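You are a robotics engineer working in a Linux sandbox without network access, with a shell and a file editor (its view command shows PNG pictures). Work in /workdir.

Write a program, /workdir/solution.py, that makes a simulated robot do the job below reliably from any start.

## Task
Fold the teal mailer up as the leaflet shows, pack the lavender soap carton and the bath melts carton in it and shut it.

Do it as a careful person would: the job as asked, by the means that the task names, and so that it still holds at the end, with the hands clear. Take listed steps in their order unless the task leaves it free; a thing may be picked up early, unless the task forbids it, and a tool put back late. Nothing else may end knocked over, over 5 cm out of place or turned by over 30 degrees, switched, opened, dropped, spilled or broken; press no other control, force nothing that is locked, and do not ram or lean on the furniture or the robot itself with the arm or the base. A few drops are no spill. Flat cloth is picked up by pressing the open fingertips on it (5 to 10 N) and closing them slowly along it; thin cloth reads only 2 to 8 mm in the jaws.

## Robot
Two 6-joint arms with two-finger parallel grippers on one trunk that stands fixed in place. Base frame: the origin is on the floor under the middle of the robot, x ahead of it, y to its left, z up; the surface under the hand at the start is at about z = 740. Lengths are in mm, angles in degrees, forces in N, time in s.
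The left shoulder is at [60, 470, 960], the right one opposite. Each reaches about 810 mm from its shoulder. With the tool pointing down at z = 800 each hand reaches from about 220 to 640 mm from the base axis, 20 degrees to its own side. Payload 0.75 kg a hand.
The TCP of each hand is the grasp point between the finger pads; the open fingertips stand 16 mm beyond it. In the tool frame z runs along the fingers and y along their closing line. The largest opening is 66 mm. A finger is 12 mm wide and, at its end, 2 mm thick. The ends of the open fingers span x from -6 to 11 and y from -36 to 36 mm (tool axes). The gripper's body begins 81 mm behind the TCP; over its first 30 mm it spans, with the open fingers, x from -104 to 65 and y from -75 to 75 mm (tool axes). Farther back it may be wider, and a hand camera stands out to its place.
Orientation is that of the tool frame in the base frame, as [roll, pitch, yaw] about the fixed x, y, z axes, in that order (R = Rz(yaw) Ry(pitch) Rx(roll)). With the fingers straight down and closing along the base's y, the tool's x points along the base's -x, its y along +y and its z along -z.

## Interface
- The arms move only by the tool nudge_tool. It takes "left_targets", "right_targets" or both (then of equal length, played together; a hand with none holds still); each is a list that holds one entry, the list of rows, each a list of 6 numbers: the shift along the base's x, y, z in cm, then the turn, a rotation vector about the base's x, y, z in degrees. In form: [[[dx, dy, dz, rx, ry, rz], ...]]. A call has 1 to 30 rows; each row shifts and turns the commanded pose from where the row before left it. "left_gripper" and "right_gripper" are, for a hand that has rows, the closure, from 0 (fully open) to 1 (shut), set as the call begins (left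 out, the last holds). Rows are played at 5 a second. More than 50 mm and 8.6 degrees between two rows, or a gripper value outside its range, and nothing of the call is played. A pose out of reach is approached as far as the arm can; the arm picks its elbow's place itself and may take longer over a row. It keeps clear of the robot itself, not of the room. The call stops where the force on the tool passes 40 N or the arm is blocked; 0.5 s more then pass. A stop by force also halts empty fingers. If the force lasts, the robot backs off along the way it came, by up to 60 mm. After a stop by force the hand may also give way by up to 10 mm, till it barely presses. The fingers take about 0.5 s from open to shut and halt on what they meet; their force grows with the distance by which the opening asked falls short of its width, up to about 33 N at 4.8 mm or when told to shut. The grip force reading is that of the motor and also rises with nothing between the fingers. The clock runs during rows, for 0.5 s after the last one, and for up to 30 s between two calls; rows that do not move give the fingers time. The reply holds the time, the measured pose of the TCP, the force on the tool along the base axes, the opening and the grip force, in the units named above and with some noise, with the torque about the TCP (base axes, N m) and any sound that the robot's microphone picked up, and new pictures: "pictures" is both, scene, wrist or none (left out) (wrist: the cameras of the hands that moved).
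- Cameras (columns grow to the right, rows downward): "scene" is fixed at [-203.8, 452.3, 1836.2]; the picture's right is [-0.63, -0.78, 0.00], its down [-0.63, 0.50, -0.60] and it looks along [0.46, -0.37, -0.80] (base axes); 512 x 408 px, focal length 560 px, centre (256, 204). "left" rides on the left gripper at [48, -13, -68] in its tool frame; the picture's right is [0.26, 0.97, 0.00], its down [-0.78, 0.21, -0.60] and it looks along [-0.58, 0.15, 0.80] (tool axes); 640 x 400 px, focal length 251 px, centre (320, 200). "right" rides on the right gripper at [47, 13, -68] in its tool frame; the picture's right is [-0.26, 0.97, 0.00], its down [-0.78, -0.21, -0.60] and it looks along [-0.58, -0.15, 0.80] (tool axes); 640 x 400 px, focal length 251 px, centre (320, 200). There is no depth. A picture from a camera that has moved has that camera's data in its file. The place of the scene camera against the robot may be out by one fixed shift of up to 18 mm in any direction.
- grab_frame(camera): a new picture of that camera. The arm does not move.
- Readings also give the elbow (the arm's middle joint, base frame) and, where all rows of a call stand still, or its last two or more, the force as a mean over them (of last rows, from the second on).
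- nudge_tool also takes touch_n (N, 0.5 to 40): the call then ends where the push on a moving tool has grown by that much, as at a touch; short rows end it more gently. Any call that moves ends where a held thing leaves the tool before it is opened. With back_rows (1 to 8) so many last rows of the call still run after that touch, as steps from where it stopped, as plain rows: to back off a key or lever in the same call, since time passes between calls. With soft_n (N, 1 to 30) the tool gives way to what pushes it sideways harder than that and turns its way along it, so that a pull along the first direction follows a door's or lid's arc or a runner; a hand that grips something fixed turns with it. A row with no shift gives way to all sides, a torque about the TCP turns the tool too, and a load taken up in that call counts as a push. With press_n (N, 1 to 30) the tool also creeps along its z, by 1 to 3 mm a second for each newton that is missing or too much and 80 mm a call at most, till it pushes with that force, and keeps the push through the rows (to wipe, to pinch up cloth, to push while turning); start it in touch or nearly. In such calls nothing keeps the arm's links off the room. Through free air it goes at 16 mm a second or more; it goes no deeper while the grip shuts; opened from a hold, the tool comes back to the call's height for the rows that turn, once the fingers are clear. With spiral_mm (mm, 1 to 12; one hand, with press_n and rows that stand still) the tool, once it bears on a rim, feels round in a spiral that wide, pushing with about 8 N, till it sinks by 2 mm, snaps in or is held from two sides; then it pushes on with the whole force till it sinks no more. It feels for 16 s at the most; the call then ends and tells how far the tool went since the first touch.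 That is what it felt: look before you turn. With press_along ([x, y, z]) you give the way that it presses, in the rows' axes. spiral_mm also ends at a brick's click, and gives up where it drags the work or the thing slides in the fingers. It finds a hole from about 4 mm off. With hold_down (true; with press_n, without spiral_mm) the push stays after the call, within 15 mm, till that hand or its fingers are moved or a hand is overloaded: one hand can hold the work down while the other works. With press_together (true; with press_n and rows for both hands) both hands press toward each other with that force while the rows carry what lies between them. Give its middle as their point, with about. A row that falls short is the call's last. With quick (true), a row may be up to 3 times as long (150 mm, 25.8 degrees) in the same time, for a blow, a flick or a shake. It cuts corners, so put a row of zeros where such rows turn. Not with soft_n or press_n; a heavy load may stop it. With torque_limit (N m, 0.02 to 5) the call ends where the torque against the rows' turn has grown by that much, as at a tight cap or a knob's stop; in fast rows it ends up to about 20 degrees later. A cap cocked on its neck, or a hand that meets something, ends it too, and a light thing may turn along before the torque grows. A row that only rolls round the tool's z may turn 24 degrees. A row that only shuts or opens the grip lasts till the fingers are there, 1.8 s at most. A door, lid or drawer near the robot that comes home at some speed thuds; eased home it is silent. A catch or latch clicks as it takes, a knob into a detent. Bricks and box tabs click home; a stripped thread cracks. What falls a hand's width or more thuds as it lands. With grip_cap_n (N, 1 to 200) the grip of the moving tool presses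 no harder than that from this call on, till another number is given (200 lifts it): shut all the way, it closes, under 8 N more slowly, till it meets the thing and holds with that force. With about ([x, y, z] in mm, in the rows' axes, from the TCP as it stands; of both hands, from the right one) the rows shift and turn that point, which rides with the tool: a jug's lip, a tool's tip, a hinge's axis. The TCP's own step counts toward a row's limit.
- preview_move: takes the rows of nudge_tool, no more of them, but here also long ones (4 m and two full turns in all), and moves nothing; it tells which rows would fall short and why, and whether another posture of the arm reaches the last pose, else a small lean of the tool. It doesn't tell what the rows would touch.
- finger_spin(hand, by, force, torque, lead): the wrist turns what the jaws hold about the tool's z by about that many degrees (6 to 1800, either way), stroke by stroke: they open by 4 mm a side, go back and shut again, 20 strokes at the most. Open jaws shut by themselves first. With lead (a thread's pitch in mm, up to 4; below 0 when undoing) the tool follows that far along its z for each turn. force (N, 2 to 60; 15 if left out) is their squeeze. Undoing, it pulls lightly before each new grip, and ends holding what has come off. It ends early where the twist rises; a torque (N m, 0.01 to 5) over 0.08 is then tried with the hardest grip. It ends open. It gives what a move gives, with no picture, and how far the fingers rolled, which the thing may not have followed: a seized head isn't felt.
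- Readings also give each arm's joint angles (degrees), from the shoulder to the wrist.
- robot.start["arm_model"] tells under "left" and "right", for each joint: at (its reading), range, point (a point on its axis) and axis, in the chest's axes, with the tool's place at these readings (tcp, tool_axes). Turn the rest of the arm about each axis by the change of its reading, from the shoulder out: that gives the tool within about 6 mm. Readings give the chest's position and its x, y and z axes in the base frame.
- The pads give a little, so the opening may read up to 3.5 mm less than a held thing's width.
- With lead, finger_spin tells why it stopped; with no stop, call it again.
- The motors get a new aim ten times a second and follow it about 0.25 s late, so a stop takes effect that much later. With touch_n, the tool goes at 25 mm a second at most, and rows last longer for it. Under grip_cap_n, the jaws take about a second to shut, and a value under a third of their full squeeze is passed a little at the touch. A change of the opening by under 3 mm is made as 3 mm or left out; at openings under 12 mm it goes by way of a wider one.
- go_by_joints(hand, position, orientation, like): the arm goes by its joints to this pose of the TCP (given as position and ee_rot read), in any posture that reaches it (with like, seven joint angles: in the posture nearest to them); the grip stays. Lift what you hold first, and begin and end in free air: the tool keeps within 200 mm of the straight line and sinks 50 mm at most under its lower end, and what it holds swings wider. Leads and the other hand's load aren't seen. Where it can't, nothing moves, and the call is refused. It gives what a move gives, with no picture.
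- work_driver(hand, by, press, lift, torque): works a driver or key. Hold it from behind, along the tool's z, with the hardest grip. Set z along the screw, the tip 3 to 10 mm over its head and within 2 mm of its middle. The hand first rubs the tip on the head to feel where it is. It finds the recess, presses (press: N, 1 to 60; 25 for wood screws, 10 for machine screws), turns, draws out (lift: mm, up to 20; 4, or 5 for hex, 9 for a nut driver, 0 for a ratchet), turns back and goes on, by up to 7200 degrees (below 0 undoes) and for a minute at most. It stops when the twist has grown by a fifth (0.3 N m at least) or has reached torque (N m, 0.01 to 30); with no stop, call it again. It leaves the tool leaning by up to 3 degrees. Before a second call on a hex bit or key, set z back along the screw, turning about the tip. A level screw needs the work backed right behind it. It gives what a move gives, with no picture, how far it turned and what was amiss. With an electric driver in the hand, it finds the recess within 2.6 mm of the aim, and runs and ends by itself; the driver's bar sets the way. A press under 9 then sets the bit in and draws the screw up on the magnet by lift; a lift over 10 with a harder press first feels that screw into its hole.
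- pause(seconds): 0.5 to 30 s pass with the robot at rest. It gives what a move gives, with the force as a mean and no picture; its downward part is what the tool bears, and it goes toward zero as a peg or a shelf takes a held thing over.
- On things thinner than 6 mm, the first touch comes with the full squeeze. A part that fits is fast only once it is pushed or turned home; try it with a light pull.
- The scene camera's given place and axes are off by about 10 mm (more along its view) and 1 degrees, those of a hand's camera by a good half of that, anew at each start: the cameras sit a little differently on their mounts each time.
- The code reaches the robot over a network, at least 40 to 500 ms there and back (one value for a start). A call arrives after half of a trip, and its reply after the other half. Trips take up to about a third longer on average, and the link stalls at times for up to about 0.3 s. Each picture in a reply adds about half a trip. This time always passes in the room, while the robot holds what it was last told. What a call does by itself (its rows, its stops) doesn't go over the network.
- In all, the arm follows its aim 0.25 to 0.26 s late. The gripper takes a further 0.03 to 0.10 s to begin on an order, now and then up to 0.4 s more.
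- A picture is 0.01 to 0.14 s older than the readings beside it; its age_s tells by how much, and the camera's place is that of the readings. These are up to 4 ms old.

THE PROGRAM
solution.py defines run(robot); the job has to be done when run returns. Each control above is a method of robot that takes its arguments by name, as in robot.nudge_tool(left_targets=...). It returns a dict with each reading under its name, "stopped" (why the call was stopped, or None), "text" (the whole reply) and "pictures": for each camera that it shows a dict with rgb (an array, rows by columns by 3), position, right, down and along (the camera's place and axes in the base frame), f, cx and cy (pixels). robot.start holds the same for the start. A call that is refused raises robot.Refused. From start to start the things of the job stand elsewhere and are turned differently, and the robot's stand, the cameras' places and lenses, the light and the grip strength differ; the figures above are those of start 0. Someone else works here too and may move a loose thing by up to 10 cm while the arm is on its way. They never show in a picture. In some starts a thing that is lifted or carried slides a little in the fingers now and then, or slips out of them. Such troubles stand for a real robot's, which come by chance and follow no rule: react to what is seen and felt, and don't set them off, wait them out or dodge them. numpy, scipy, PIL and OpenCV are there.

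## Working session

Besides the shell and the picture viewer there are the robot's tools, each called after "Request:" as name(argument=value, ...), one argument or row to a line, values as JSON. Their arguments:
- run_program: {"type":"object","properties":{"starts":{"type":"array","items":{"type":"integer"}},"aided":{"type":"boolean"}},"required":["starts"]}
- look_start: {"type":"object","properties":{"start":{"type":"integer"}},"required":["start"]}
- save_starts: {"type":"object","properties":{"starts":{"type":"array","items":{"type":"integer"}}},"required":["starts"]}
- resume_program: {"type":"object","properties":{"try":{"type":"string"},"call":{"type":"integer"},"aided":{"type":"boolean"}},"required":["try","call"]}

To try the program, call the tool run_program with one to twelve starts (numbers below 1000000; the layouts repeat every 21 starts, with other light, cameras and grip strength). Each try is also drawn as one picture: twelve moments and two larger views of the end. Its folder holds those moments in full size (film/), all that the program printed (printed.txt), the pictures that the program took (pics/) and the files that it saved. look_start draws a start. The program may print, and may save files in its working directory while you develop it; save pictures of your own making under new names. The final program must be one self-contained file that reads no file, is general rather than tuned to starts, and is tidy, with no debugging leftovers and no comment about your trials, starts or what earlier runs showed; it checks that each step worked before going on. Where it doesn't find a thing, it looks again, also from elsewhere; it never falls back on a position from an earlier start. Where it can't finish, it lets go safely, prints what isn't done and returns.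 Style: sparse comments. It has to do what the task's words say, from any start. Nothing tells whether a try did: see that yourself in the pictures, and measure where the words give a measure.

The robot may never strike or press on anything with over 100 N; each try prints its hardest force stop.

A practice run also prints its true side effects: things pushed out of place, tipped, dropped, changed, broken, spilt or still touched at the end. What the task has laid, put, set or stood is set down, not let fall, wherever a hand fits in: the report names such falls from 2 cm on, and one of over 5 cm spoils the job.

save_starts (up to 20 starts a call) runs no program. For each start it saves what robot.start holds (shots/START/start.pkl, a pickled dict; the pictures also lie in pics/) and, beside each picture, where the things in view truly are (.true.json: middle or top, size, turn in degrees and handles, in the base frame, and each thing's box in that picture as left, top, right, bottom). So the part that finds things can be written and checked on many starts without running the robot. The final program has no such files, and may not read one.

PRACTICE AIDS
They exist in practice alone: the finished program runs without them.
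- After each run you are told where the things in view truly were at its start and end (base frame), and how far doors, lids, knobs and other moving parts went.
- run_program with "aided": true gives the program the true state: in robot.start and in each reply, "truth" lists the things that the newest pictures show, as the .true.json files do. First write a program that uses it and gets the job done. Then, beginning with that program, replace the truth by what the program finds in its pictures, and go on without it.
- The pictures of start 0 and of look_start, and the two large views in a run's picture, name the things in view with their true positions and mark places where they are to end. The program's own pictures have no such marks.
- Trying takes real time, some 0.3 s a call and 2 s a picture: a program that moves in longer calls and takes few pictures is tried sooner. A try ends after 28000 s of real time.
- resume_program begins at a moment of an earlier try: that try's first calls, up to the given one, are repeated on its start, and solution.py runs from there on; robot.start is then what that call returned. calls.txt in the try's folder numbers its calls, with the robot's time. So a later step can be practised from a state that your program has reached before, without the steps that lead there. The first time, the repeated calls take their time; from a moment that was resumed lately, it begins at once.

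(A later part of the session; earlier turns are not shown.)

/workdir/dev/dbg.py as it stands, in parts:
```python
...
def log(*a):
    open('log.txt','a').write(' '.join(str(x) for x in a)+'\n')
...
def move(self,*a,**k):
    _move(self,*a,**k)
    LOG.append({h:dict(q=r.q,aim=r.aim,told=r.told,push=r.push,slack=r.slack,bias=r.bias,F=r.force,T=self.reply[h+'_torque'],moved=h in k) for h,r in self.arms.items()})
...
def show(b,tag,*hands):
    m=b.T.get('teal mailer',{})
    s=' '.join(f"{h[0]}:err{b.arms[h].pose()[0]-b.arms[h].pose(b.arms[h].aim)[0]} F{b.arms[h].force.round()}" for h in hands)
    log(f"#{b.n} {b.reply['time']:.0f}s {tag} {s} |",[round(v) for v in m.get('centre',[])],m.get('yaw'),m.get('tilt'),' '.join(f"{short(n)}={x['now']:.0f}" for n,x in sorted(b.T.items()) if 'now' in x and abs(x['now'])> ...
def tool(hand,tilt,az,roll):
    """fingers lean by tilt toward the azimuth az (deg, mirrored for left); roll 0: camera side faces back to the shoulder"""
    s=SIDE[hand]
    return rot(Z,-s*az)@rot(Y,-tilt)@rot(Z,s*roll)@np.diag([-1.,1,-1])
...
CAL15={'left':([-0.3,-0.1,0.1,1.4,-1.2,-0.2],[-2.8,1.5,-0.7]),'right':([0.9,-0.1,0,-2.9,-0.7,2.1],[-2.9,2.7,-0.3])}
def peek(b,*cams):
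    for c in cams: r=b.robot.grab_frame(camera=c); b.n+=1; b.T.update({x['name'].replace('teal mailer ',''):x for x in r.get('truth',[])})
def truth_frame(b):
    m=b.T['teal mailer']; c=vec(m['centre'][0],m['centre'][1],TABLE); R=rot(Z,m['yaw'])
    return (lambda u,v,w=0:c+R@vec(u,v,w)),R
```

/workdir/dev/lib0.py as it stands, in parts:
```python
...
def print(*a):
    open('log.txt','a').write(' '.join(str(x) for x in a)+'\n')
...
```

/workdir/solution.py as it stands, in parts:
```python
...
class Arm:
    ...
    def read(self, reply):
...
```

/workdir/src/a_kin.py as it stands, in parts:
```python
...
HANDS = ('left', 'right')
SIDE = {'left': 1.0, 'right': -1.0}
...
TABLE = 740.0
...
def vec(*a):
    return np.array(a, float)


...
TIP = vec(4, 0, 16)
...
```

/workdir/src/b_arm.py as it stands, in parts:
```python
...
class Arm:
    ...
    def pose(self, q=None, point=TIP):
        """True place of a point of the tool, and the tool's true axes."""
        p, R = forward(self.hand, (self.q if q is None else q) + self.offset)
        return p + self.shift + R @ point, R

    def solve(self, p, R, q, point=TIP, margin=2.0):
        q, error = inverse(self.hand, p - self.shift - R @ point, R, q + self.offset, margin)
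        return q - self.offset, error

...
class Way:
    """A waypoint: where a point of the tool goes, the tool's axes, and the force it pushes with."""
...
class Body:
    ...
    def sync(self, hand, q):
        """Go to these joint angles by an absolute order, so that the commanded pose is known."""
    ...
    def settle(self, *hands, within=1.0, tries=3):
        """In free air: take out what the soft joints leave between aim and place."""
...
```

```bash
cd /workdir; cat dev/dbg.py dev/e6.py dev/mk.sh dev/last.sh dev/mont.py dev/load.py; cat dev/flatfit.py
```

```text
import pickle, traceback
np.set_printoptions(precision=1,suppress=True,linewidth=200)
LOG=[]
def log(*a):
    open('log.txt','a').write(' '.join(str(x) for x in a)+'\n')
_take=Body.take
KNOWN=('time','left_','right_','chest','left joints','right joints')
def take(self,reply):
    _take(self,reply)
    self.n=getattr(self,'n',-1)+1
    self.T={x['name'].replace('teal mailer ',''):x for x in reply.get('truth',[])}
    extra=[l for l in reply['text'].split('\n') if not l.startswith(KNOWN)]
    if extra: log('   !',self.n,' / '.join(extra)[:260])
    return reply
Body.take=take
_move=Body.move
def move(self,*a,**k):
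    _move(self,*a,**k)
    LOG.append({h:dict(q=r.q,aim=r.aim,told=r.told,push=r.push,slack=r.slack,bias=r.bias,F=r.force,T=self.reply[h+'_torque'],moved=h in k) for h,r in self.arms.items()})
Body.move=move
def short(n): return ''.join(w[0] for w in n.split()).upper()
def show(b,tag,*hands):
    m=b.T.get('teal mailer',{})
    s=' '.join(f"{h[0]}:err{b.arms[h].pose()[0]-b.arms[h].pose(b.arms[h].aim)[0]} F{b.arms[h].force.round()}" for h in hands)
    log(f"#{b.n} {b.reply['time']:.0f}s {tag} {s} |",[round(v) for v in m.get('centre',[])],m.get('yaw'),m.get('tilt'),' '.join(f"{short(n)}={x['now']:.0f}" for n,x in sorted(b.T.items()) if 'now' in x and abs(x['now'])>0.7))
def tool(hand,tilt,az,roll):
    """fingers lean by tilt toward the azimuth az (deg, mirrored for left); roll 0: camera side faces back to the shoulder"""
    s=SIDE[hand]
    return rot(Z,-s*az)@rot(Y,-tilt)@rot(Z,s*roll)@np.diag([-1.,1,-1])
def run(robot):
    try: main(robot)
    except Exception: log(traceback.format_exc()[-700:])
    pickle.dump(LOG,open('moves.pkl','wb'))
CAL15={'left':([-0.3,-0.1,0.1,1.4,-1.2,-0.2],[-2.8,1.5,-0.7]),'right':([0.9,-0.1,0,-2.9,-0.7,2.1],[-2.9,2.7,-0.3])}
def peek(b,*cams):
    for c in cams: r=b.robot.grab_frame(camera=c); b.n+=1; b.T.update({x['name'].replace('teal mailer ',''):x for x in r.get('truth',[])})
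def truth_frame(b):
    m=b.T['teal mailer']; c=vec(m['centre'][0],m['centre'][1],TABLE); R=rot(Z,m['yaw'])
    return (lambda u,v,w=0:c+R@vec(u,v,w)),R
def touch(b,h,p,point=TIP,f=5):
    a=b.arms[h]
    b.move(**{h:Way(p+2.5*Z,point=point)},step=6); b.settle(h,within=.8)
    b.move(**{h:Way(push=-f*Z,point=point)})
    z=a.pose(point=point)[0]; log('touch',z-p,a.force)
    a.aim=a.q.copy()
    return z
def main(robot):
    b=Body(robot)
    for h in HANDS:
        a=b.arms[h]; a.offset,a.shift=map(np.array,CAL15[h])
        b.sync(h,a.solve(vec(340,250*SIDE[h],900),tool(h,10,60,0),vec(40,10,100,0,60,0))[0])
    peek(b,'scene'); P,Rb=truth_frame(b); U,V=Rb[:,0],Rb[:,1]
    RR=tool('right',25,84,90); RL=tool('left',25,70,0)
    low=vec(4,16,16); low[1]*=-np.sign(RR[2,1])
    b.move(left=Way(P(-50,0,30),RL),right=Way(P(232,0,25),RR,point=low),grip={'left':0,'right':30},step=25); b.settle(*HANDS)
    touch(b,'left',P(-50,0,3),f=8); b.move(left=Way(push=-12*Z))
    P,Rb=truth_frame(b)
    z0=touch(b,'right',P(232,0,0),low)[2]-TABLE; show(b,'down',*HANDS); a=b.arms['right']
    def at(): return (a.pose(point=low)[0]-P(0,0,z0))@Rb
    for u in(231,229,227,225,223,221):
        b.move(right=Way(P(u,0,z0+.6),point=low)); show(b,f'in {u} {at()}','right')
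    peek(b,'right')
    for ang in (1,2,4,7,10,15):
        r=np.radians(ang); b.move(right=Way(P(93+128*np.cos(r),0,z0+128*np.sin(r)),point=low),step=3); show(b,f'up{ang} {at()}','right')
    peek(b,'right','scene')
    def arc(a,rad): r=np.radians(a); return P(93+rad*np.cos(r),0,rad*np.sin(r))
    b.move(right=Way(arc(15,110),point=low),step=4); show(b,'under','right'); peek(b,'right')
    b.move(right=Way(arc(30,90),point=low),step=4); show(b,'30','right')
    b.move(right=Way(arc(40,55),point=low),step=4,grip={'right':66}); show(b,'40','right');  peek(b,'right','scene')
cd /workdir; cat src/*.py dev/dbg.py "$@" > solution.py; python3 -c "import ast;ast.parse(open('solution.py').read())"
cd /workdir; d=$(ls -d runs/* | tail -1); echo $d; cat $d/log.txt | tail -${1:-60}
import sys,glob,os
from PIL import Image,ImageDraw
# usage: mont.py cols scale crop|- files...
cols=int(sys.argv[1]); sc=float(sys.argv[2]); crop=None if sys.argv[3]=='-' else tuple(map(int,sys.argv[3].split(',')))
ims=[]
for f in sys.argv[4:]:
    im=Image.open(f).convert('RGB')
    if crop and 'scene' in f: im=im.crop(crop)
    im=im.resize((int(im.width*sc),int(im.height*sc)),Image.LANCZOS); ImageDraw.Draw(im).text((3,3),os.path.basename(f)[:-4],fill=(255,0,0)); ims.append(im)
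w=max(i.width for i in ims); h=max(i.height for i in ims)
W=Image.new('RGB',(w*cols,h*((len(ims)+cols-1)//cols)))
for k,im in enumerate(ims): W.paste(im,(k%cols*w,k//cols*h))
W.save('/workdir/tmp/m.png')
import glob,pickle,sys,json
for f in sorted(glob.glob('/workdir/src/*.py')): exec(compile(open(f).read(),f,'exec'))
np.set_printoptions(precision=2,suppress=True,linewidth=200)
import sys,pickle,cv2; sys.path.insert(0,'/workdir/dev')
from kin import *
from scipy.ndimage import map_coordinates
np.set_printoptions(precision=1,suppress=True,linewidth=200)
HALF=np.array([(0,-109),(7.5,-112),(11,-119),(91,-119),(91,-117.5),(118,-115.2),(142,-101.8),(142,-62.5),(139,-59.5),(91,-59.5),(91,-57.3),(157,-57.3),(157,-53.2),(225,-50),(225,50),(157,53.2),(157,57.3),(91,57.3),(91,59.5),(139,59.5),(142,62.5),(142,101.8),(118,115.2),(91,117.5),(91,120),(82,120),(82,122.5),(91,124.2),(100,128),(108,133.5),(116,141),(128,156),(136,170),(136,203),(82,223),(82,229.5),(77,229.5),(76.5,265),(75,273),(71,279),(65,283.3),(57,285),(0,285)],float)
def outline(H=None):
    H=HALF if H is None else H
    return np.vstack([H,(H*[-1,1])[-2:0:-1]])
def samples(poly,step=4,skip=()):
    P=[];N=[];I=[]
    for i,(a,b) in enumerate(zip(poly,np.roll(poly,-1,0))):
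        L=np.linalg.norm(b-a); n=int(L/step)
        if L<7: continue
        for k in range(n):
            t=(k+.5)/n; P.append(a+(b-a)*t); N.append(np.array([b[1]-a[1],a[0]-b[0]])/L); I.append((i,t))
    return np.array(P),np.array(N),np.array(I)
def teal(rgb):
    f=cv2.GaussianBlur(rgb.astype('f4'),(0,0),0.7); return (np.minimum(f[...,1],f[...,2]+8)-f[...,0])/(f[...,1]+15),f
def proj(c,T,P):
    d=(P-T[0])@T[1]; return d[:,:2]/d[:,2:]*c['f']+[c['cx']-.5,c['cy']-.5],d[:,2]
def camT(c): return np.array(c['position'],float),Rot.from_matrix(np.array([c['right'],c['down'],c['along']]).T).as_matrix()
def fit(c,T,cen,yaw,H=None,ranges=(40,25,16,10,6,4,3,3),prior=1):
    P2,N2,I=samples(outline(H)); R=Rot.from_euler('z',yaw,degrees=True).as_matrix()
    gap=(abs(abs(P2[:,1])-57.5)<3)&(abs(P2[:,0])<146)
    P2,N2,I=P2[~gap],N2[~gap],I[~gap]
    P=np.c_[P2,P2[:,0]*0]@R.T+[cen[0],cen[1],742.8]; N=np.c_[N2,N2[:,0]*0]@R.T
    t,f=teal(c['rgb']); lum=f.sum(2)/3; hi=np.percentile(t[t>.15],60); T0=T
    for rg in ranges:
        Q=P.copy(); Q[np.sum((T[0]-P)*N,1)>0,2]-=2.8
        x,z=proj(c,T,Q); tg=proj(c,T,Q+np.cross([0,0,1],N))[0]-x; tg/=np.linalg.norm(tg,axis=1)[:,None]; n=np.c_[tg[:,1],-tg[:,0]]
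        n*=np.sign(np.sum(n*(proj(c,T,Q+N)[0]-x),1))[:,None]
        s=np.arange(-rg-4,rg+4.01,.5); X=x[:,None]+n[:,None]*s[None,:,None]
        pr=map_coordinates(t,[X[...,1],X[...,0]],order=1,cval=np.nan); lu=map_coordinates(lum,[X[...,1],X[...,0]],order=1,cval=np.nan); rd=map_coordinates(f[...,0],[X[...,1],X[...,0]],order=1,cval=np.nan)
        k=np.arange(8,len(s)-8)
        ok=(pr[:,k-8]>hi*.5)&(pr[:,k+6]<hi*.3)&(lu[:,k+8]>lu[:,k-8]*1.0)
        g=np.nan_to_num(rd[:,k+1]-rd[:,k-1])*ok/(1+(s[k]/rg)**2); j=g.argmax(1); good=(g.max(1)>5)&(z>10)
        a=np.arange(len(j)); jj=np.clip(j,1,len(k)-2); den=g[a,jj-1]-2*g[a,jj]+g[a,jj+1]; off=s[k][j]+np.clip(np.where(den<0,.25*(g[a,jj-1]-g[a,jj+1])/np.minimum(den,-1e-6),0),-.3,.3)
        tgt=x+n*off[:,None]
        for it in range(4):
            def res(d): return np.sum((proj(c,(T[0]+d[:3],Rot.from_rotvec(d[3:]/200).as_matrix()@T[1]),Q[good])[0]-tgt[good])*n[good],1)
            r=res(np.zeros(6)); J=np.array([(res(np.eye(6)[i]*.01)-r)/.01 for i in range(6)]).T
            w=1/(1+(r/max(.7,rg/5))**2); d0=np.r_[T[0]-T0[0],200*Rot.from_matrix(T[1]@T0[1].T).as_rotvec()]; lam=prior*(rg/15)**2*.3
            Hh=J.T@(J*w[:,None]); d=-np.linalg.solve(Hh+lam*np.eye(6),J.T@(w*r)+lam*d0); T=(T[0]+d[:3],Rot.from_rotvec(d[3:]/200).as_matrix()@T[1])
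    mm=np.sum((proj(c,T,Q+N)[0]-proj(c,T,Q)[0])*n,1)
    return T,dict(r=r,good=good,I=I[good],mm=mm[good],x=x,H=Hh,w=w,J=J)
def rect(c,T,cen,yaw,sc=2.5):
    u,v=np.meshgrid(np.arange(-260,260,1/sc),np.arange(310,-150,-1/sc))
    a=np.radians(yaw); P=np.stack([cen[0]+u*np.cos(a)-v*np.sin(a),cen[1]+u*np.sin(a)+v*np.cos(a),u*0+742.8],-1)
    x,z=proj(c,T,P.reshape(-1,3)); x=x.reshape(*u.shape,2).astype('f4'); x[z.reshape(u.shape)<0]=-9
    return cv2.remap(c['rgb'],x[...,0],x[...,1],cv2.INTER_CUBIC),z.reshape(u.shape)
if __name__=='__main__':
    out=[]
    for st,cen,yaw in((3,(303,68),-90),(15,(348,19),-96.4)):
        for h,r,cmd,ok in pickle.load(open(f'runs/006_start{st}/data.pkl','rb')):
            c=r['pictures'][h]; T0=camT(c); T,inf=fit(c,T0,cen,yaw)
            out.append((st,h,r,T,inf,cen,yaw))
            if 0: print(st,h,q6(r,h),T[0]-T0[0],np.degrees(Rot.from_matrix(T[1]@T0[1].T).as_rotvec()),inf['good'].sum(),round(np.median(abs(inf['r'])),2))
    pickle.dump(out,open('tmp/fits.pkl','wb'))
```

View /workdir/start0/pics/000_scene.png

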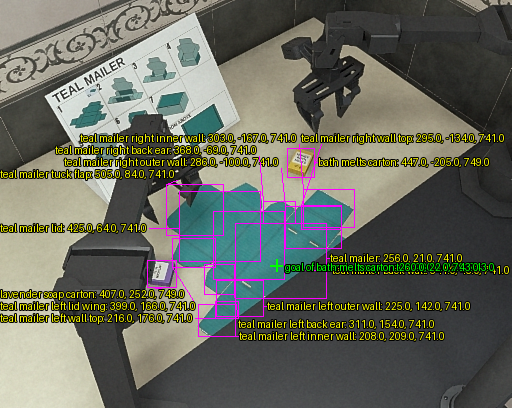

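```bash
cd /workdir; ls shots/15 shots/15/pics runs/011_start15 runs/011_start15/pics; cat shots/15/pics/000_scene.true.json | python3 -c "
import json,sys
d=json.load(sys.stdin)
for x in (d if isinstance(d,list) else d['things']): print(json.dumps(x)[:600])"; sh dev/last.sh 40; ls tmp
```

```text
runs/011_start15:
calls.txt
film
film.png
log.txt
moves.pkl
pics
printed.txt
solution.py

runs/011_start15/pics:
000_left.json
000_left.png
000_right.json
000_right.png
000_scene.json
000_scene.png
003_scene.json
003_scene.png
029_right.json
029_right.png
037_right.json
037_right.png
038_scene.json
038_scene.png
040_right.json
040_right.png
044_right.json
044_right.png
045_scene.json
045_scene.png

shots/15:
pics
start.pkl

shots/15/pics:
000_left.json
000_left.png
000_left.true.json
000_right.json
000_right.png
000_right.true.json
000_scene.json
000_scene.png
000_scene.true.json
{"name": "teal mailer", "centre": [348.0, 19.0, 741.0], "size": [186.0, 113.0, 3.0], "yaw": -96.0, "tilt": 0, "foot_top_z": [740.0, 743.0], "box": [204, 195, 272, 270]}
{"name": "lavender soap carton", "centre": [535.0, 204.0, 749.0], "size": [52.0, 76.0, 19.0], "yaw": 55.0, "tilt": 0, "foot_top_z": [740.0, 759.0], "box": [281, 143, 320, 170]}
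{"name": "teal mailer inside", "top": [352.0, 19.0, 743.0], "size": [142.0, 86.0], "yaw": -96.0}
{"name": "bath melts carton", "centre": [442.0, -269.0, 749.0], "size": [46.0, 70.0, 18.0], "yaw": -25.0, "tilt": 0, "foot_top_z": [740.0, 758.0], "box": [315, 323, 351, 376]}
{"name": "teal mailer right inner wall", "centre": [327.0, -174.0, 741.0], "handles": [[324.0, -197.0, 741.0]], "moves": "turns", "axis": [-0.99, 0.11, 0.0], "pivot": [330.0, -143.0, 741.0], "now": 0.0, "shut_open": [90.0, 0.0], "box": [211, 295, 279, 335]}
{"name": "teal mailer right wall top", "centre": [330.0, -140.0, 741.0], "moves": "turns", "axis": [-0.99, 0.11, 0.0], "pivot": [331.0, -136.0, 741.0], "now": 0.0, "shut_open": [90.0, 0.0], "box": [211, 292, 275, 302]}
{"name": "teal mailer right outer wall", "centre": [334.0, -105.0, 741.0], "moves": "turns", "axis": [-0.99, 0.11, 0.0], "pivot": [338.0, -74.0, 741.0], "now": -0.0, "shut_open": [90.0, 0.0], "box": [207, 263, 277, 300]}
{"name": "teal mailer right front ear", "centre": [249.0, -86.0, 741.0], "handles": [[251.0, -105.0, 741.0]], "moves": "turns", "axis": [-0.99, 0.11, 0.0], "pivot": [250.0, -61.0, 741.0], "now": -0.0, "shut_open": [90.0, 0.0], "box": [173, 268, 207, 295]}
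{"name": "teal mailer right back ear", "centre": [422.0, -105.0, 741.0], "handles": [[415.0, -124.0, 741.0]], "moves": "turns", "axis": [-0.99, 0.11, 0.0], "pivot": [426.0, -80.0, 741.0], "now": 0.0, "shut_open": [90.0, 0.0], "box": [273, 259, 306, 286]}
{"name": "teal mailer front wall", "centre": [261.0, 29.0, 741.0], "moves": "turns", "axis": [0.11, 0.99, 0.0], "pivot": [292.0, 25.0, 741.0], "now": 0.0, "shut_open": [90.0, 0.0], "box": [172, 200, 208, 272]}
{"name": "teal mailer right lid wing", "centre": [510.0, -105.0, 741.0], "handles": [[519.0, -129.0, 741.0]], "moves": "turns", "axis": [-0.99, 0.11, 0.0], "pivot": [511.0, -82.0, 741.0], "now": 0.0, "shut_open": [90.0, 0.0], "box": [306, 250, 360, 277]}
{"name": "teal mailer back wall", "centre": [436.0, 9.0, 741.0], "moves": "turns", "axis": [-0.11, -0.99, 0.0], "pivot": [404.0, 13.0, 741.0], "now": -0.0, "shut_open": [90.0, 0.0], "box": [259, 193, 306, 263]}
{"name": "teal mailer lid", "centre": [521.0, 0.0, 741.0], "moves": "turns", "axis": [-0.11, -0.99, 0.0], "pivot": [467.0, 6.0, 741.0], "now": -0.0, "shut_open": [90.0, 0.0], "box": [290, 191, 364, 256]}
{"name": "teal mailer left front ear", "centre": [275.0, 143.0, 741.0], "handles": [[281.0, 162.0, 741.0]], "moves": "turns", "axis": [0.99, -0.11, 0.0], "pivot": [270.0, 118.0, 741.0], "now": -0.0, "shut_open": [90.0, 0.0], "box": [174, 184, 202, 203]}
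{"name": "teal mailer left outer wall", "centre": [362.0, 143.0, 741.0], "moves": "turns", "axis": [0.99, -0.11, 0.0], "pivot": [358.0, 112.0, 741.0], "now": -0.0, "shut_open": [90.0, 0.0], "box": [202, 175, 259, 199]}
runs/011_start15
touch [0.2 2.  1.6] [ 1.9 -3.3  4.4]
touch [2.  1.2 3.3] [ 0.3  0.4 -0.3]
#18 22s down l:err[-0.6  0.7 -0.1] F[ 1. -2.  8.] r:err[0. 0. 0.] F[ 0.  0. -0.] | [348, 21, 741] -97.0 0 
#19 23s in 231 [231.4   0.6   0.7] r:err[ 0.6 -0.5  0.1] F[ 3.  1. -2.] | [348, 21, 741] -97.0 0 
#20 24s in 229 [228.5   1.4   1.8] r:err[1.6 0.3 1.2] F[-0. -2.  0.] | [348, 21, 741] -97.0 0 
#21 25s in 227 [226.5   1.7   1.4] r:err[1.9 0.2 0.8] F[-2. -2.  0.] | [348, 21, 741] -97.0 0 
#22 25s in 225 [225.2   1.7   0.8] r:err[ 1.7 -0.4  0.1] F[-0. -2.  1.] | [348, 21, 741] -97.0 0 
#23 26s in 223 [225.    1.7   0.7] r:err[ 1.6 -2.2  0. ] F[-3. -4.  2.] | [348, 21, 741] -97.0 0 
#24 27s in 221 [220.6   1.6   2.2] r:err[1.8 0.2 1.6] F[-2. -1.  1.] | [348, 21, 741] -97.0 0 
#26 28s up1 [220.3   1.5   3.2] r:err[1.7 0.4 0.9] F[ 1.  0. -2.] | [348, 21, 741] -97.0 0 
#27 29s up2 [219.7   2.1   5.9] r:err[2.4 1.  1.5] F[ 0.  0. -2.] | [348, 21, 741] -97.0 0 
#28 30s up4 [219.3   1.4   9.4] r:err[1.6 1.1 0.5] F[ 0. -1. -2.] | [348, 21, 741] -97.0 0 
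#29 31s up7 [219.2   1.5  16.5] r:err[1.6 0.6 0.9] F[-1.  0. -2.] | [348, 21, 741] -97.0 0 
#30 32s up10 [219.    1.7  22.2] r:err[ 1.8 -0.2  0. ] F[ 0. -1. -2.] | [348, 21, 741] -97.0 0 
#31 34s up15 [216.1   0.9  33.3] r:err[1.  0.4 0.2] F[ 1. -1. -2.] | [348, 21, 741] -97.0 0 
#34 36s under r:err[ 1.3 -0.3  0.4] F[-2. -2.  1.] | [348, 21, 741] -97.0 0 
#36 38s 30 r:err[ 1.  -0.4 -0.4] F[-0. -2. -1.] | [348, 21, 741] -97.0 0 
#37 41s 40 r:err[1.7 0.1 1.1] F[-2. -1.  0.] | [348, 21, 741] -97.0 0 
a.png
b.png
c.png
f_15_right_0.png
f_15_right_30.png
f_15_right_66.png
f_3_left_0.png
f_3_left_30.png
f_3_left_66.png
fits.pkl
geo.py
m.png
t.py
t2.py
```

View /workdir/runs/011_start15/film.png

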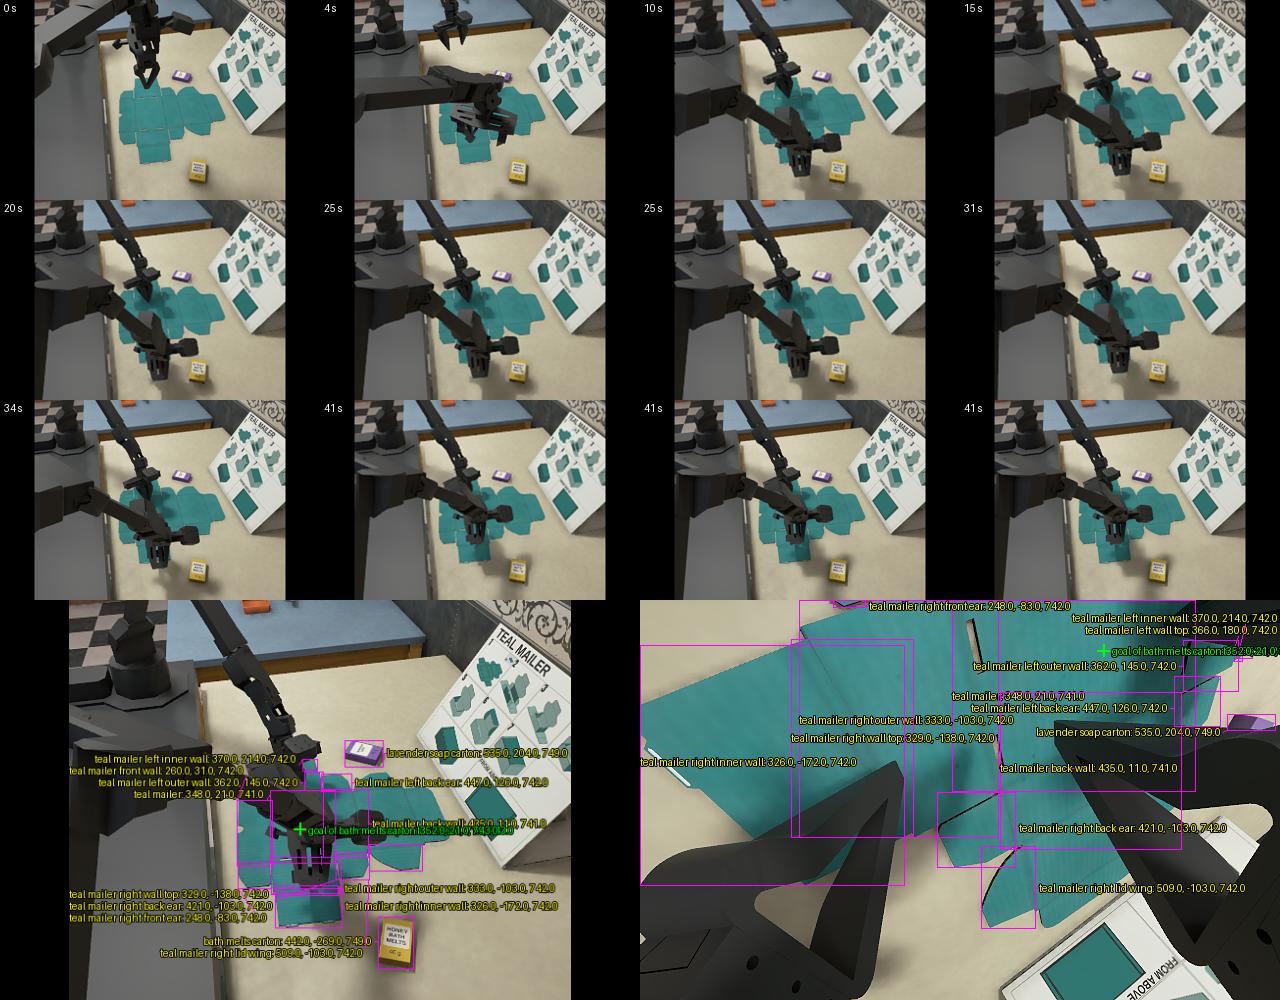

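```bash
cd /workdir; python3 dev/mont.py 2 1 - runs/011_start15/pics/029_right.png runs/011_start15/pics/037_right.png runs/011_start15/pics/038_scene.png runs/011_start15/pics/044_right.png
```

```text
(no output)
```

View /workdir/tmp/m.png

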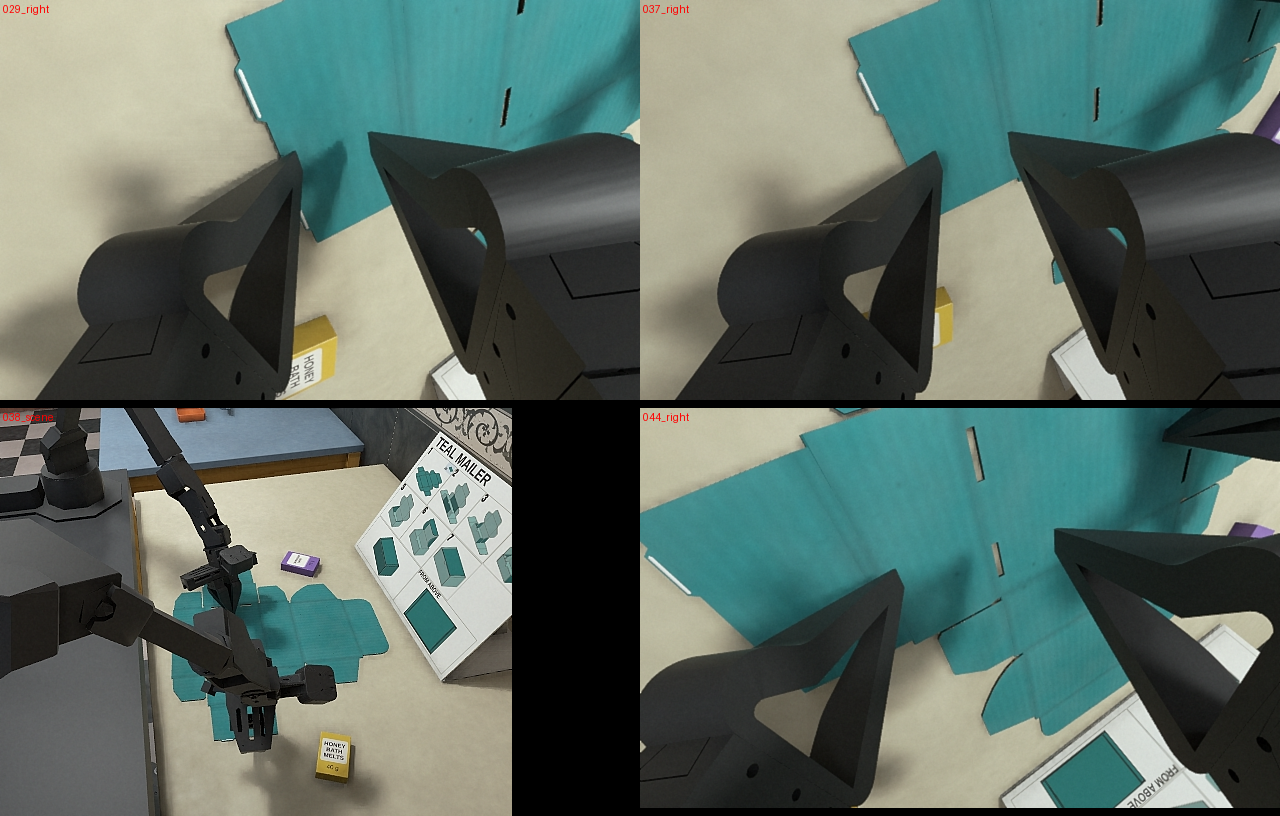

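```bash
cd /workdir; ls runs/003_start3/pics runs/004_start3/pics runs/005_start3/pics pics | head -80; python3 - <<'E'
from PIL import Image
for n in 'abc':
    print(n,Image.open(f'tmp/{n}.png').size)
E
```

```text
pics:

runs/003_start3/pics:
000_left.json
000_left.png
000_right.json
000_right.png
000_scene.json
000_scene.png
032_right.json
032_right.png
032_scene.json
032_scene.png
034_right.json
034_right.png
034_scene.json
034_scene.png
044_left.json
044_left.png

runs/004_start3/pics:
000_left.json
000_left.png
000_right.json
000_right.png
000_scene.json
000_scene.png
001_left.json
001_left.png
001_right.json
001_right.png
001_scene.json
001_scene.png
002_left.json
002_left.png
002_right.json
002_right.png
002_scene.json
002_scene.png
009_right.json
009_right.png
009_scene.json
009_scene.png
010_scene.json
010_scene.png
011_scene.json
011_scene.png
012_scene.json
012_scene.png
013_scene.json
013_scene.png
014_scene.json
014_scene.png
015_scene.json
015_scene.png
016_scene.json
016_scene.png
017_scene.json
017_scene.png
018_scene.json
018_scene.png
019_scene.json
019_scene.png
020_right.json
020_right.png
020_scene.json
020_scene.png

runs/005_start3/pics:
000_left.json
000_left.png
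000_right.json
000_right.png
000_scene.json
000_scene.png
001_left.json
001_left.png
001_right.json
001_right.png
001_scene.json
a (2048, 1224)
b (1536, 1224)
c (1280, 1100)
```

```bash
cd /workdir; python3 dev/mont.py 2 1 - runs/004_start3/pics/001_left.png runs/004_start3/pics/001_right.png runs/004_start3/pics/002_left.png runs/004_start3/pics/002_right.png
```

```text
(no output)
```

View /workdir/tmp/m.png

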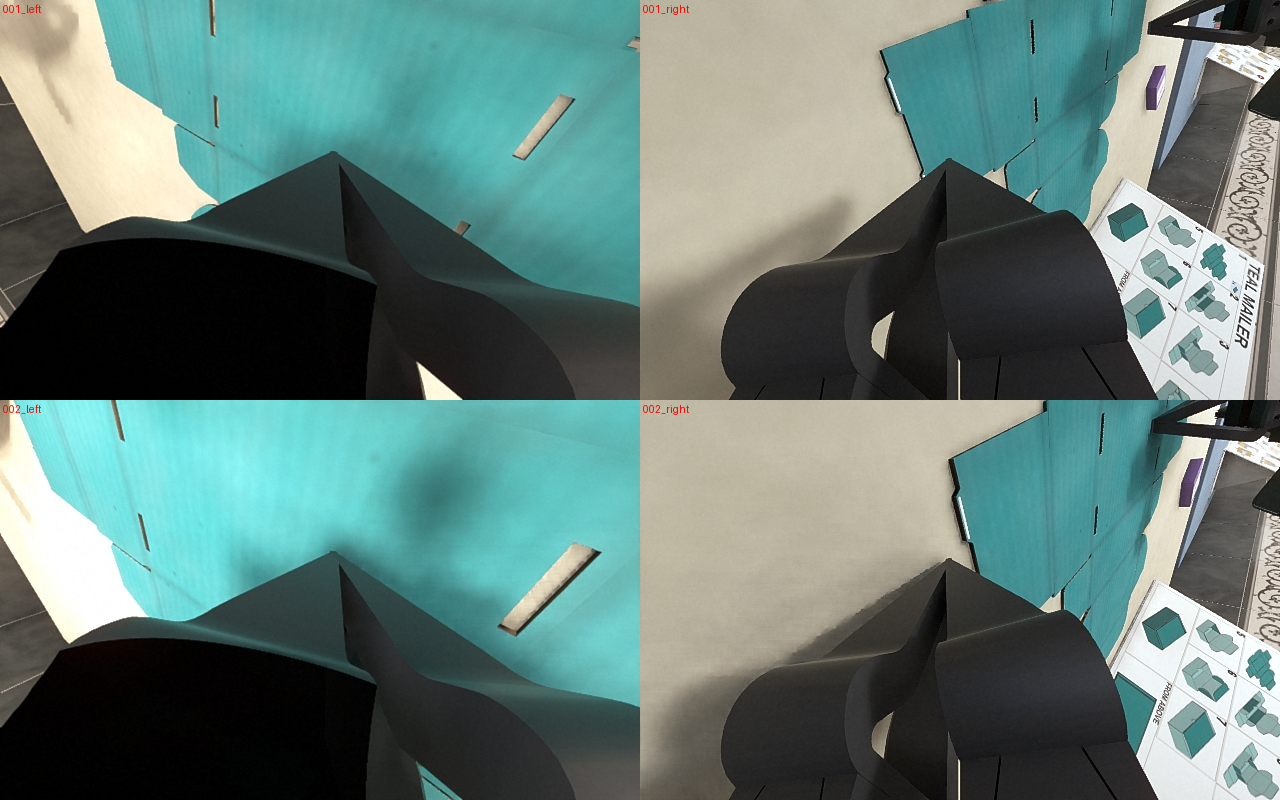

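```bash
cd /workdir; cat > dev/e7.py <<'E'
def touch(b,h,p,point=TIP,f=5):
    a=b.arms[h]
    b.move(**{h:Way(p+12*Z,point=point)},step=8); b.settle(h,within=1)
    b.move(**{h:Way(p+6*Z,point=point)},step=3)
    f0=a.force[2]; z=a.pose(point=point)[0][2]; out=[]
    for k in np.arange(5,-12,-1.):
        b.move(**{h:Way(p+k*Z,point=point)})
        z1=a.pose(point=point)[0][2]; out.append(f'{k:.0f}:{z1-p[2]:.1f}/{a.force[2]-f0:.0f}')
        if a.force[2]-f0>f and z-z1<.5: break
        z=z1
    log('touch',h,*out,a.pose(point=point)[0]-p)
    return a.pose(point=point)[0]
def main(robot):
    b=Body(robot)
    for h in HANDS:
        a=b.arms[h]; a.offset,a.shift=map(np.array,CAL15[h])
        b.sync(h,a.solve(vec(340,250*SIDE[h],900),tool(h,10,60,0),vec(40,10,100,0,60,0))[0])
    peek(b,'scene'); P,Rb=truth_frame(b); U,V=Rb[:,0],Rb[:,1]
    RR=tool('right',30,84,90); RL=tool('left',25,70,0)
    low=vec(4,16,16); low[1]*=-np.sign(RR[2,1])
    b.move(left=Way(P(-50,0,30),RL),right=Way(P(232,0,25),RR,point=low),grip={'left':0,'right':30},step=25); b.settle(*HANDS)
    pl=touch(b,'left',P(-50,0,3)); b.move(left=Way(pl,push=-12*Z))
    P,Rb=truth_frame(b)
    z0=touch(b,'right',P(231,0,0),low)[2]-TABLE; show(b,'down',*HANDS); a=b.arms['right']
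    def at(): return (a.pose(point=low)[0]-P(0,0,z0))@Rb
    dz=0
    for u in np.arange(231,218,-1.5):
        b.move(right=Way(P(u,0,z0+.4+dz),point=low)); show(b,f'in {u} {at()}','right')
        dz-=.7*(at()[2]-.4) if at()[2]>.1 else -.3
    peek(b,'right')
    for ang in (1,2,4,7,10,15,20):
        r=np.radians(ang); b.move(right=Way(P(93+126*np.cos(r),0,z0+126*np.sin(r)),point=low),step=3); show(b,f'up{ang} {at()}','right')
    peek(b,'right','scene')
    def arc(a,rad): r=np.radians(a); return P(93+rad*np.cos(r),0,rad*np.sin(r))
    b.move(right=Way(arc(22,110),point=low),step=4); show(b,'under','right'); peek(b,'right')
    b.move(right=Way(arc(30,90),point=low),step=4); show(b,'30','right')
    b.move(right=Way(arc(40,55),point=low),step=4,grip={'right':66}); show(b,'40','right');  peek(b,'right','scene')
E
sh dev/mk.sh dev/e7.py
```

```text
(no output)
```

Request:
run_program(
  starts=[15],
  aided=true,
)

```text
start 15: the program ran to its end; ended at 58 s after 61 calls; force stops 0; side effects: gift box is still touched; picture: runs/012_start15/film.png
truly, at the start (base frame, mm): teal mailer middle [348.0, 19.0, 741.0], turned -96.0 degrees; lavender soap carton middle [535.0, 204.0, 749.0], turned 55.0 degrees; teal mailer inside top [352.0, 19.0, 743.0], turned -96.0 degrees; bath melts carton middle [442.0, -269.0, 749.0], turned -25.0 degrees; teal mailer right inner wall middle [327.0, -174.0, 741.0], turned to 0.0 degrees (shut 90.0, open 0.0); teal mailer right wall top middle [330.0, -140.0, 741.0], turned to 0.0 degrees (shut 90.0, open 0.0); teal mailer right outer wall middle [334.0, -105.0, 741.0], turned to -0.0 degrees (shut 90.0, open 0.0); teal mailer right front ear middle [249.0, -86.0, 741.0], turned to -0.0 degrees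 (shut 90.0, open 0.0); teal mailer right back ear middle [422.0, -105.0, 741.0], turned to 0.0 degrees (shut 90.0, open 0.0); teal mailer front wall middle [261.0, 29.0, 741.0], turned to 0.0 degrees (shut 90.0, open 0.0); teal mailer right lid wing middle [510.0, -105.0, 741.0], turned to 0.0 degrees (shut 90.0, open 0.0); teal mailer back wall middle [436.0, 9.0, 741.0], turned to -0.0 degrees (shut 90.0, open 0.0); teal mailer lid middle [521.0, 0.0, 741.0], turned to -0.0 degrees (shut 90.0, open 0.0); teal mailer left front ear middle [275.0, 143.0, 741.0], turned to -0.0 degrees (shut 90.0, open 0.0); teal mailer left outer wall middle [362.0, 143.0, 741.0], turned to -0.0 degrees (shut 90.0, open 0.0)
truly, at the end (base frame, mm): teal mailer middle [350.0, 19.0, 741.0], turned -96.0 degrees; lavender soap carton middle [535.0, 204.0, 749.0], turned 55.0 degrees; teal mailer inside top [354.0, 19.0, 743.0], turned -96.0 degrees; bath melts carton middle [442.0, -269.0, 749.0], turned -25.0 degrees; teal mailer right outer wall middle [337.0, -105.0, 741.0], turned to -0.0 degrees (shut 90.0, open 0.0); teal mailer right wall top middle [333.0, -140.0, 742.0], turned to 0.1 degrees (shut 90.0, open 0.0); teal mailer left outer wall middle [363.0, 144.0, 742.0], turned to 0.0 degrees (shut 90.0, open 0.0); teal mailer right inner wall middle [330.0, -174.0, 742.0], turned to 0.3 degrees (shut 90.0, open 0.0); teal mailer right back ear middle [424.0, -104.0, 742.0], turned to 0.0 degrees (shut 90.0, open 0.0); teal mailer front wall middle [263.0, 28.0, 742.0], turned to 0.0 degrees (shut 90.0, open 0.0); teal mailer back wall middle [437.0, 10.0, 741.0], turned to -0.0 degrees (shut 90.0, open 0.0); teal mailer right front ear middle [252.0, -86.0, 742.0], turned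 to 0.0 degrees (shut 90.0, open 0.0); teal mailer left front ear middle [275.0, 143.0, 742.0], turned to 0.0 degrees (shut 90.0, open 0.0); teal mailer left back ear middle [448.0, 125.0, 742.0], turned to 0.0 degrees (shut 90.0, open 0.0); teal mailer left inner wall middle [370.0, 212.0, 742.0], turned to -0.0 degrees (shut 90.0, open 0.0); teal mailer right lid wing middle [513.0, -104.0, 742.0], turned to 0.0 degrees (shut 90.0, open 0.0)
truly, parts that move: teal mailer right inner wall turns from 90 (shut) to 0 (open) degrees: 0 at the start, 0 to 4.6 on the way, 0.3 at the end; teal mailer right wall top turns from 90 (shut) to 0 (open) degrees: 0 at the start, 0 to 4.9 on the way, 0.1 at the end; teal mailer right outer wall turns from 90 (shut) to 0 (open) degrees: -0 at the start, -0 to 3.8 on the way, -0 at the end; teal mailer right front ear turns from 90 (shut) to 0 (open) degrees: -0 at the start, -0 to -0 on the way, 0 at the end; teal mailer right back ear turns from 90 (shut) to 0 (open) degrees: 0 at the start, 0 to 0 on the way, 0 at the end; teal mailer front wall turns from 90 (shut) to 0 (open) degrees: 0 at the start, 0 to 0 on the way, 0 at the end; teal mailer right lid wing turns from 90 (shut) to 0 (open) degrees: 0 at the start, 0 to 0 on the way, 0 at the end; teal mailer back wall turns from 90 (shut) to 0 (open) degrees: -0 at the start, -0 to -0 on the way, -0 at the end
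```

```bash
cd /workdir; sh dev/last.sh 40
```

```text
runs/012_start15
touch left 5:6.0/-0 4:4.7/0 3:3.8/-0 2:3.9/-0 1:2.0/1 0:1.5/1 -1:1.5/0 -2:1.7/-0 -3:1.6/4 -4:1.6/4 -5:1.6/5 -6:1.6/6 [ 2.  -4.5  1.6]
touch right 5:4.1/1 4:3.5/2 3:2.0/1 2:1.9/0 1:1.4/5 0:1.5/10 [-0.6 -0.4  1.5]
#36 36s down l:err[-1.2  1.1 -0.3] F[0. 1. 6.] r:err[-0.5 -0.4  1.6] F[-7. -5. 11.] | [349, 18, 741] -96.0 0 
#37 37s in 231.0 [231.7   0.4  -0.1] r:err[ 0.4 -0.8 -0.4] F[-0. -0. -1.] | [349, 17, 741] -96.0 0 
#38 38s in 229.5 [229.9   1.8   1.1] r:err[ 1.8 -0.6  0.5] F[-2. -1. -1.] | [349, 17, 741] -96.0 0 
#39 38s in 228.0 [227.8   1.7   1.4] r:err[1.7 0.  1.3] F[-1. -2.  1.] | [349, 17, 741] -96.0 0 
#40 39s in 226.5 [227.1   1.2  -0. ] r:err[ 1.2 -0.8  0.5] F[-3. -4.  5.] | [349, 17, 741] -96.0 0 
#41 40s in 225.0 [227.3   1.2  -0.2] r:err[ 1.  -2.5  0. ] F[-4. -7.  6.] | [349, 17, 741] -96.0 0 
#42 41s in 223.5 [226.8   1.5  -0. ] r:err[ 1.2 -3.4 -0.1] F[-6. -6.  8.] | [349, 18, 741] -96.0 0 
#43 42s in 222.0 [226.7   1.6  -0.1] r:err[ 1.3 -4.9 -0.5] F[-5. -8.  9.] | [349, 18, 741] -96.0 0 
#44 42s in 220.5 [226.7   1.8   0. ] r:err[ 1.3 -6.4 -0.7] F[ -6. -11.  12.] | [349, 18, 741] -96.0 0 
#45 43s in 219.0 [226.5   1.9   0.1] r:err[ 1.4 -7.7 -0.9] F[ -7. -10.  11.] | [349, 18, 741] -96.0 0 
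#47 44s up1 [225.4   3.1   0.4] r:err[ 2.7 -6.7 -1.9] F[-0. -6. -0.] | [350, 18, 741] -96.0 0 
#48 45s up2 [225.2   3.1   1. ] r:err[ 2.7 -6.6 -3.5] F[ 1. -5. -2.] | [350, 19, 741] -96.0 0 
#49 46s up4 [224.8   3.5   6.2] r:err[ 3.1 -6.4 -2.6] F[ 0. -4. -3.] | [350, 19, 741] -96.0 0 RIW=1 ROW=2 RWT=1
#50 47s up7 [224.1   2.9  12.7] r:err[ 2.5 -6.3 -2.7] F[ 0. -4. -3.] | [350, 19, 741] -96.0 0 RIW=2 ROW=3 RWT=3
#51 48s up10 [222.6   3.2  19.3] r:err[ 2.8 -5.8 -2.7] F[-1. -5. -2.] | [350, 19, 741] -96.0 0 RIW=5 ROW=4 RWT=5
#52 50s up15 [214.3  -0.4  31.8] r:err[-0.3  0.4 -0.7] F[ 1. -0. -2.] | [350, 19, 741] -96.0 0 
#53 51s up20 [211.5  -0.6  42.5] r:err[-0.6 -0.1 -0.5] F[-0. -0. -3.] | [350, 19, 741] -96.0 0 
#56 53s under r:err[ 0.5 -0.2  0.6] F[-2. -2.  1.] | [350, 19, 741] -96.0 0 
#58 55s 30 r:err[ 0.4 -0.4  0.2] F[-2. -2.  1.] | [350, 19, 741] -96.0 0 
#59 58s 40 r:err[ 0.3 -0.2  0.7] F[-2. -2.  1.] | [350, 19, 741] -96.0 0 
```

```bash
cd /workdir; head -5 runs/012_start15/calls.txt | cut -c1-200; sed -n 35,39p runs/012_start15/calls.txt | cut -c1-200
cat >> dev/dbg.py <<'E'
import base64
def checkpoint(b,name,**v):
    pickle.dump(dict(t=b.reply['time'],n=b.n,arms={h:a.__dict__ for h,a in b.arms.items()},v=v),open(name+'.ck','wb')); log('CHECKPOINT',name,b.n,b.reply['time'])
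def restore(robot):
    d=pickle.loads(base64.b64decode(STATE)); b=Body(robot); b.n=d['n']
    for h in HANDS: b.arms[h].__dict__.update(d['arms'][h])
    return b,d['v']
def touch(b,h,p,point=TIP,f=4):
    a=b.arms[h]
    b.move(**{h:Way(p+12*Z,point=point)},step=8); b.settle(h,within=1)
    b.move(**{h:Way(p+5*Z,point=point)},step=3)
    f0=a.force[2]; z=a.pose(point=point)[0][2]; out=[]
    for k in np.arange(3.5,-12,-1.5):
        b.move(**{h:Way(p+k*Z,point=point)})
        z1=a.pose(point=point)[0][2]; out.append(f'{k:.0f}:{z1-p[2]:.1f}/{a.force[2]-f0:.0f}')
        if a.force[2]-f0>f and z-z1<.75: break
        z=z1
    log('touch',h,*out,a.pose(point=point)[0]-p)
    return a.pose(point=point)[0]
E
cat > dev/mk.sh <<'E'
cd /workdir; cat src/*.py dev/dbg.py "$1" > solution.py
[ -n "$2" ] && python3 -c "
import base64,pickle,sys
d=open('$2','rb').read(); open('solution.py','a').write('\nSTATE=%r\n'%base64.b64encode(d))"
python3 -c "import ast;ast.parse(open('solution.py').read())"
E
cat > dev/e8.py <<'E'
def main(robot):
    b=Body(robot)
    for h in HANDS:
        a=b.arms[h]; a.offset,a.shift=map(np.array,CAL15[h])
        b.sync(h,a.solve(vec(340,250*SIDE[h],900),tool(h,10,60,0),vec(40,10,100,0,60,0))[0])
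    peek(b,'scene'); P,Rb=truth_frame(b); U,V=Rb[:,0],Rb[:,1]
    RL=tool('left',25,70,0)
    b.move(left=Way(P(-50,0,30),RL),grip={'left':0},step=25); b.settle('left')
    pl=touch(b,'left',P(-50,0,3)); b.move(left=Way(pl,push=-14*Z)); checkpoint(b,'held')
    a=b.arms['right']
    for tilt in (5,15,30):
        P,Rb=truth_frame(b); U=Rb[:,0]
        RR=tool('right',tilt,84,90)
        low=vec(4,16,16); low[1]*=-np.sign(RR[2,1])
        b.move(right=Way(P(232,0,30),RR,point=low),grip={'right':30},step=25); b.settle('right')
        z0=touch(b,'right',P(229,0,0),low)[2]-TABLE
        def at(): return (a.pose(point=low)[0]-P(0,0,z0))@Rb
        b.move(right=Way(P(229,0,z0+.6),point=low))
        b.move(right=Way(P(224,0,z0+.3),point=low,push=-2*U),step=2); show(b,f'in {tilt} {at()}','right')
        def arc(a,rad,f=0): r=np.radians(a); return Way(P(93+rad*np.cos(r),0,z0+rad*np.sin(r)),point=low,push=-f*(U*np.cos(r)+Z*np.sin(r)))
        b.move(right=[arc(3,130,2.5),arc(10,129,2.5),arc(20,126,2.5),arc(30,120,2.5),arc(40,112,2)],step=7); show(b,f'up {at()}','right')
        peek(b,'right','scene')
        if b.T['right inner wall']['now']>10: break
    checkpoint(b,'up')
    b.move(right=Way(P(240,0,80),point=low)); show(b,'off','right')
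    b.move(right=Way()); show(b,'off','right')
E
sh dev/mk.sh dev/e8.py
```

```text
1 2.4 s go_by_joints
2 4.2 s go_by_joints
3 4.3 s grab_frame
4 7.8 s nudge_tool
5 8.6 s nudge_tool
35 35.0 s nudge_tool
36 35.9 s nudge_tool
37 36.7 s nudge_tool
38 37.5 s nudge_tool
39 38.3 s nudge_tool
```

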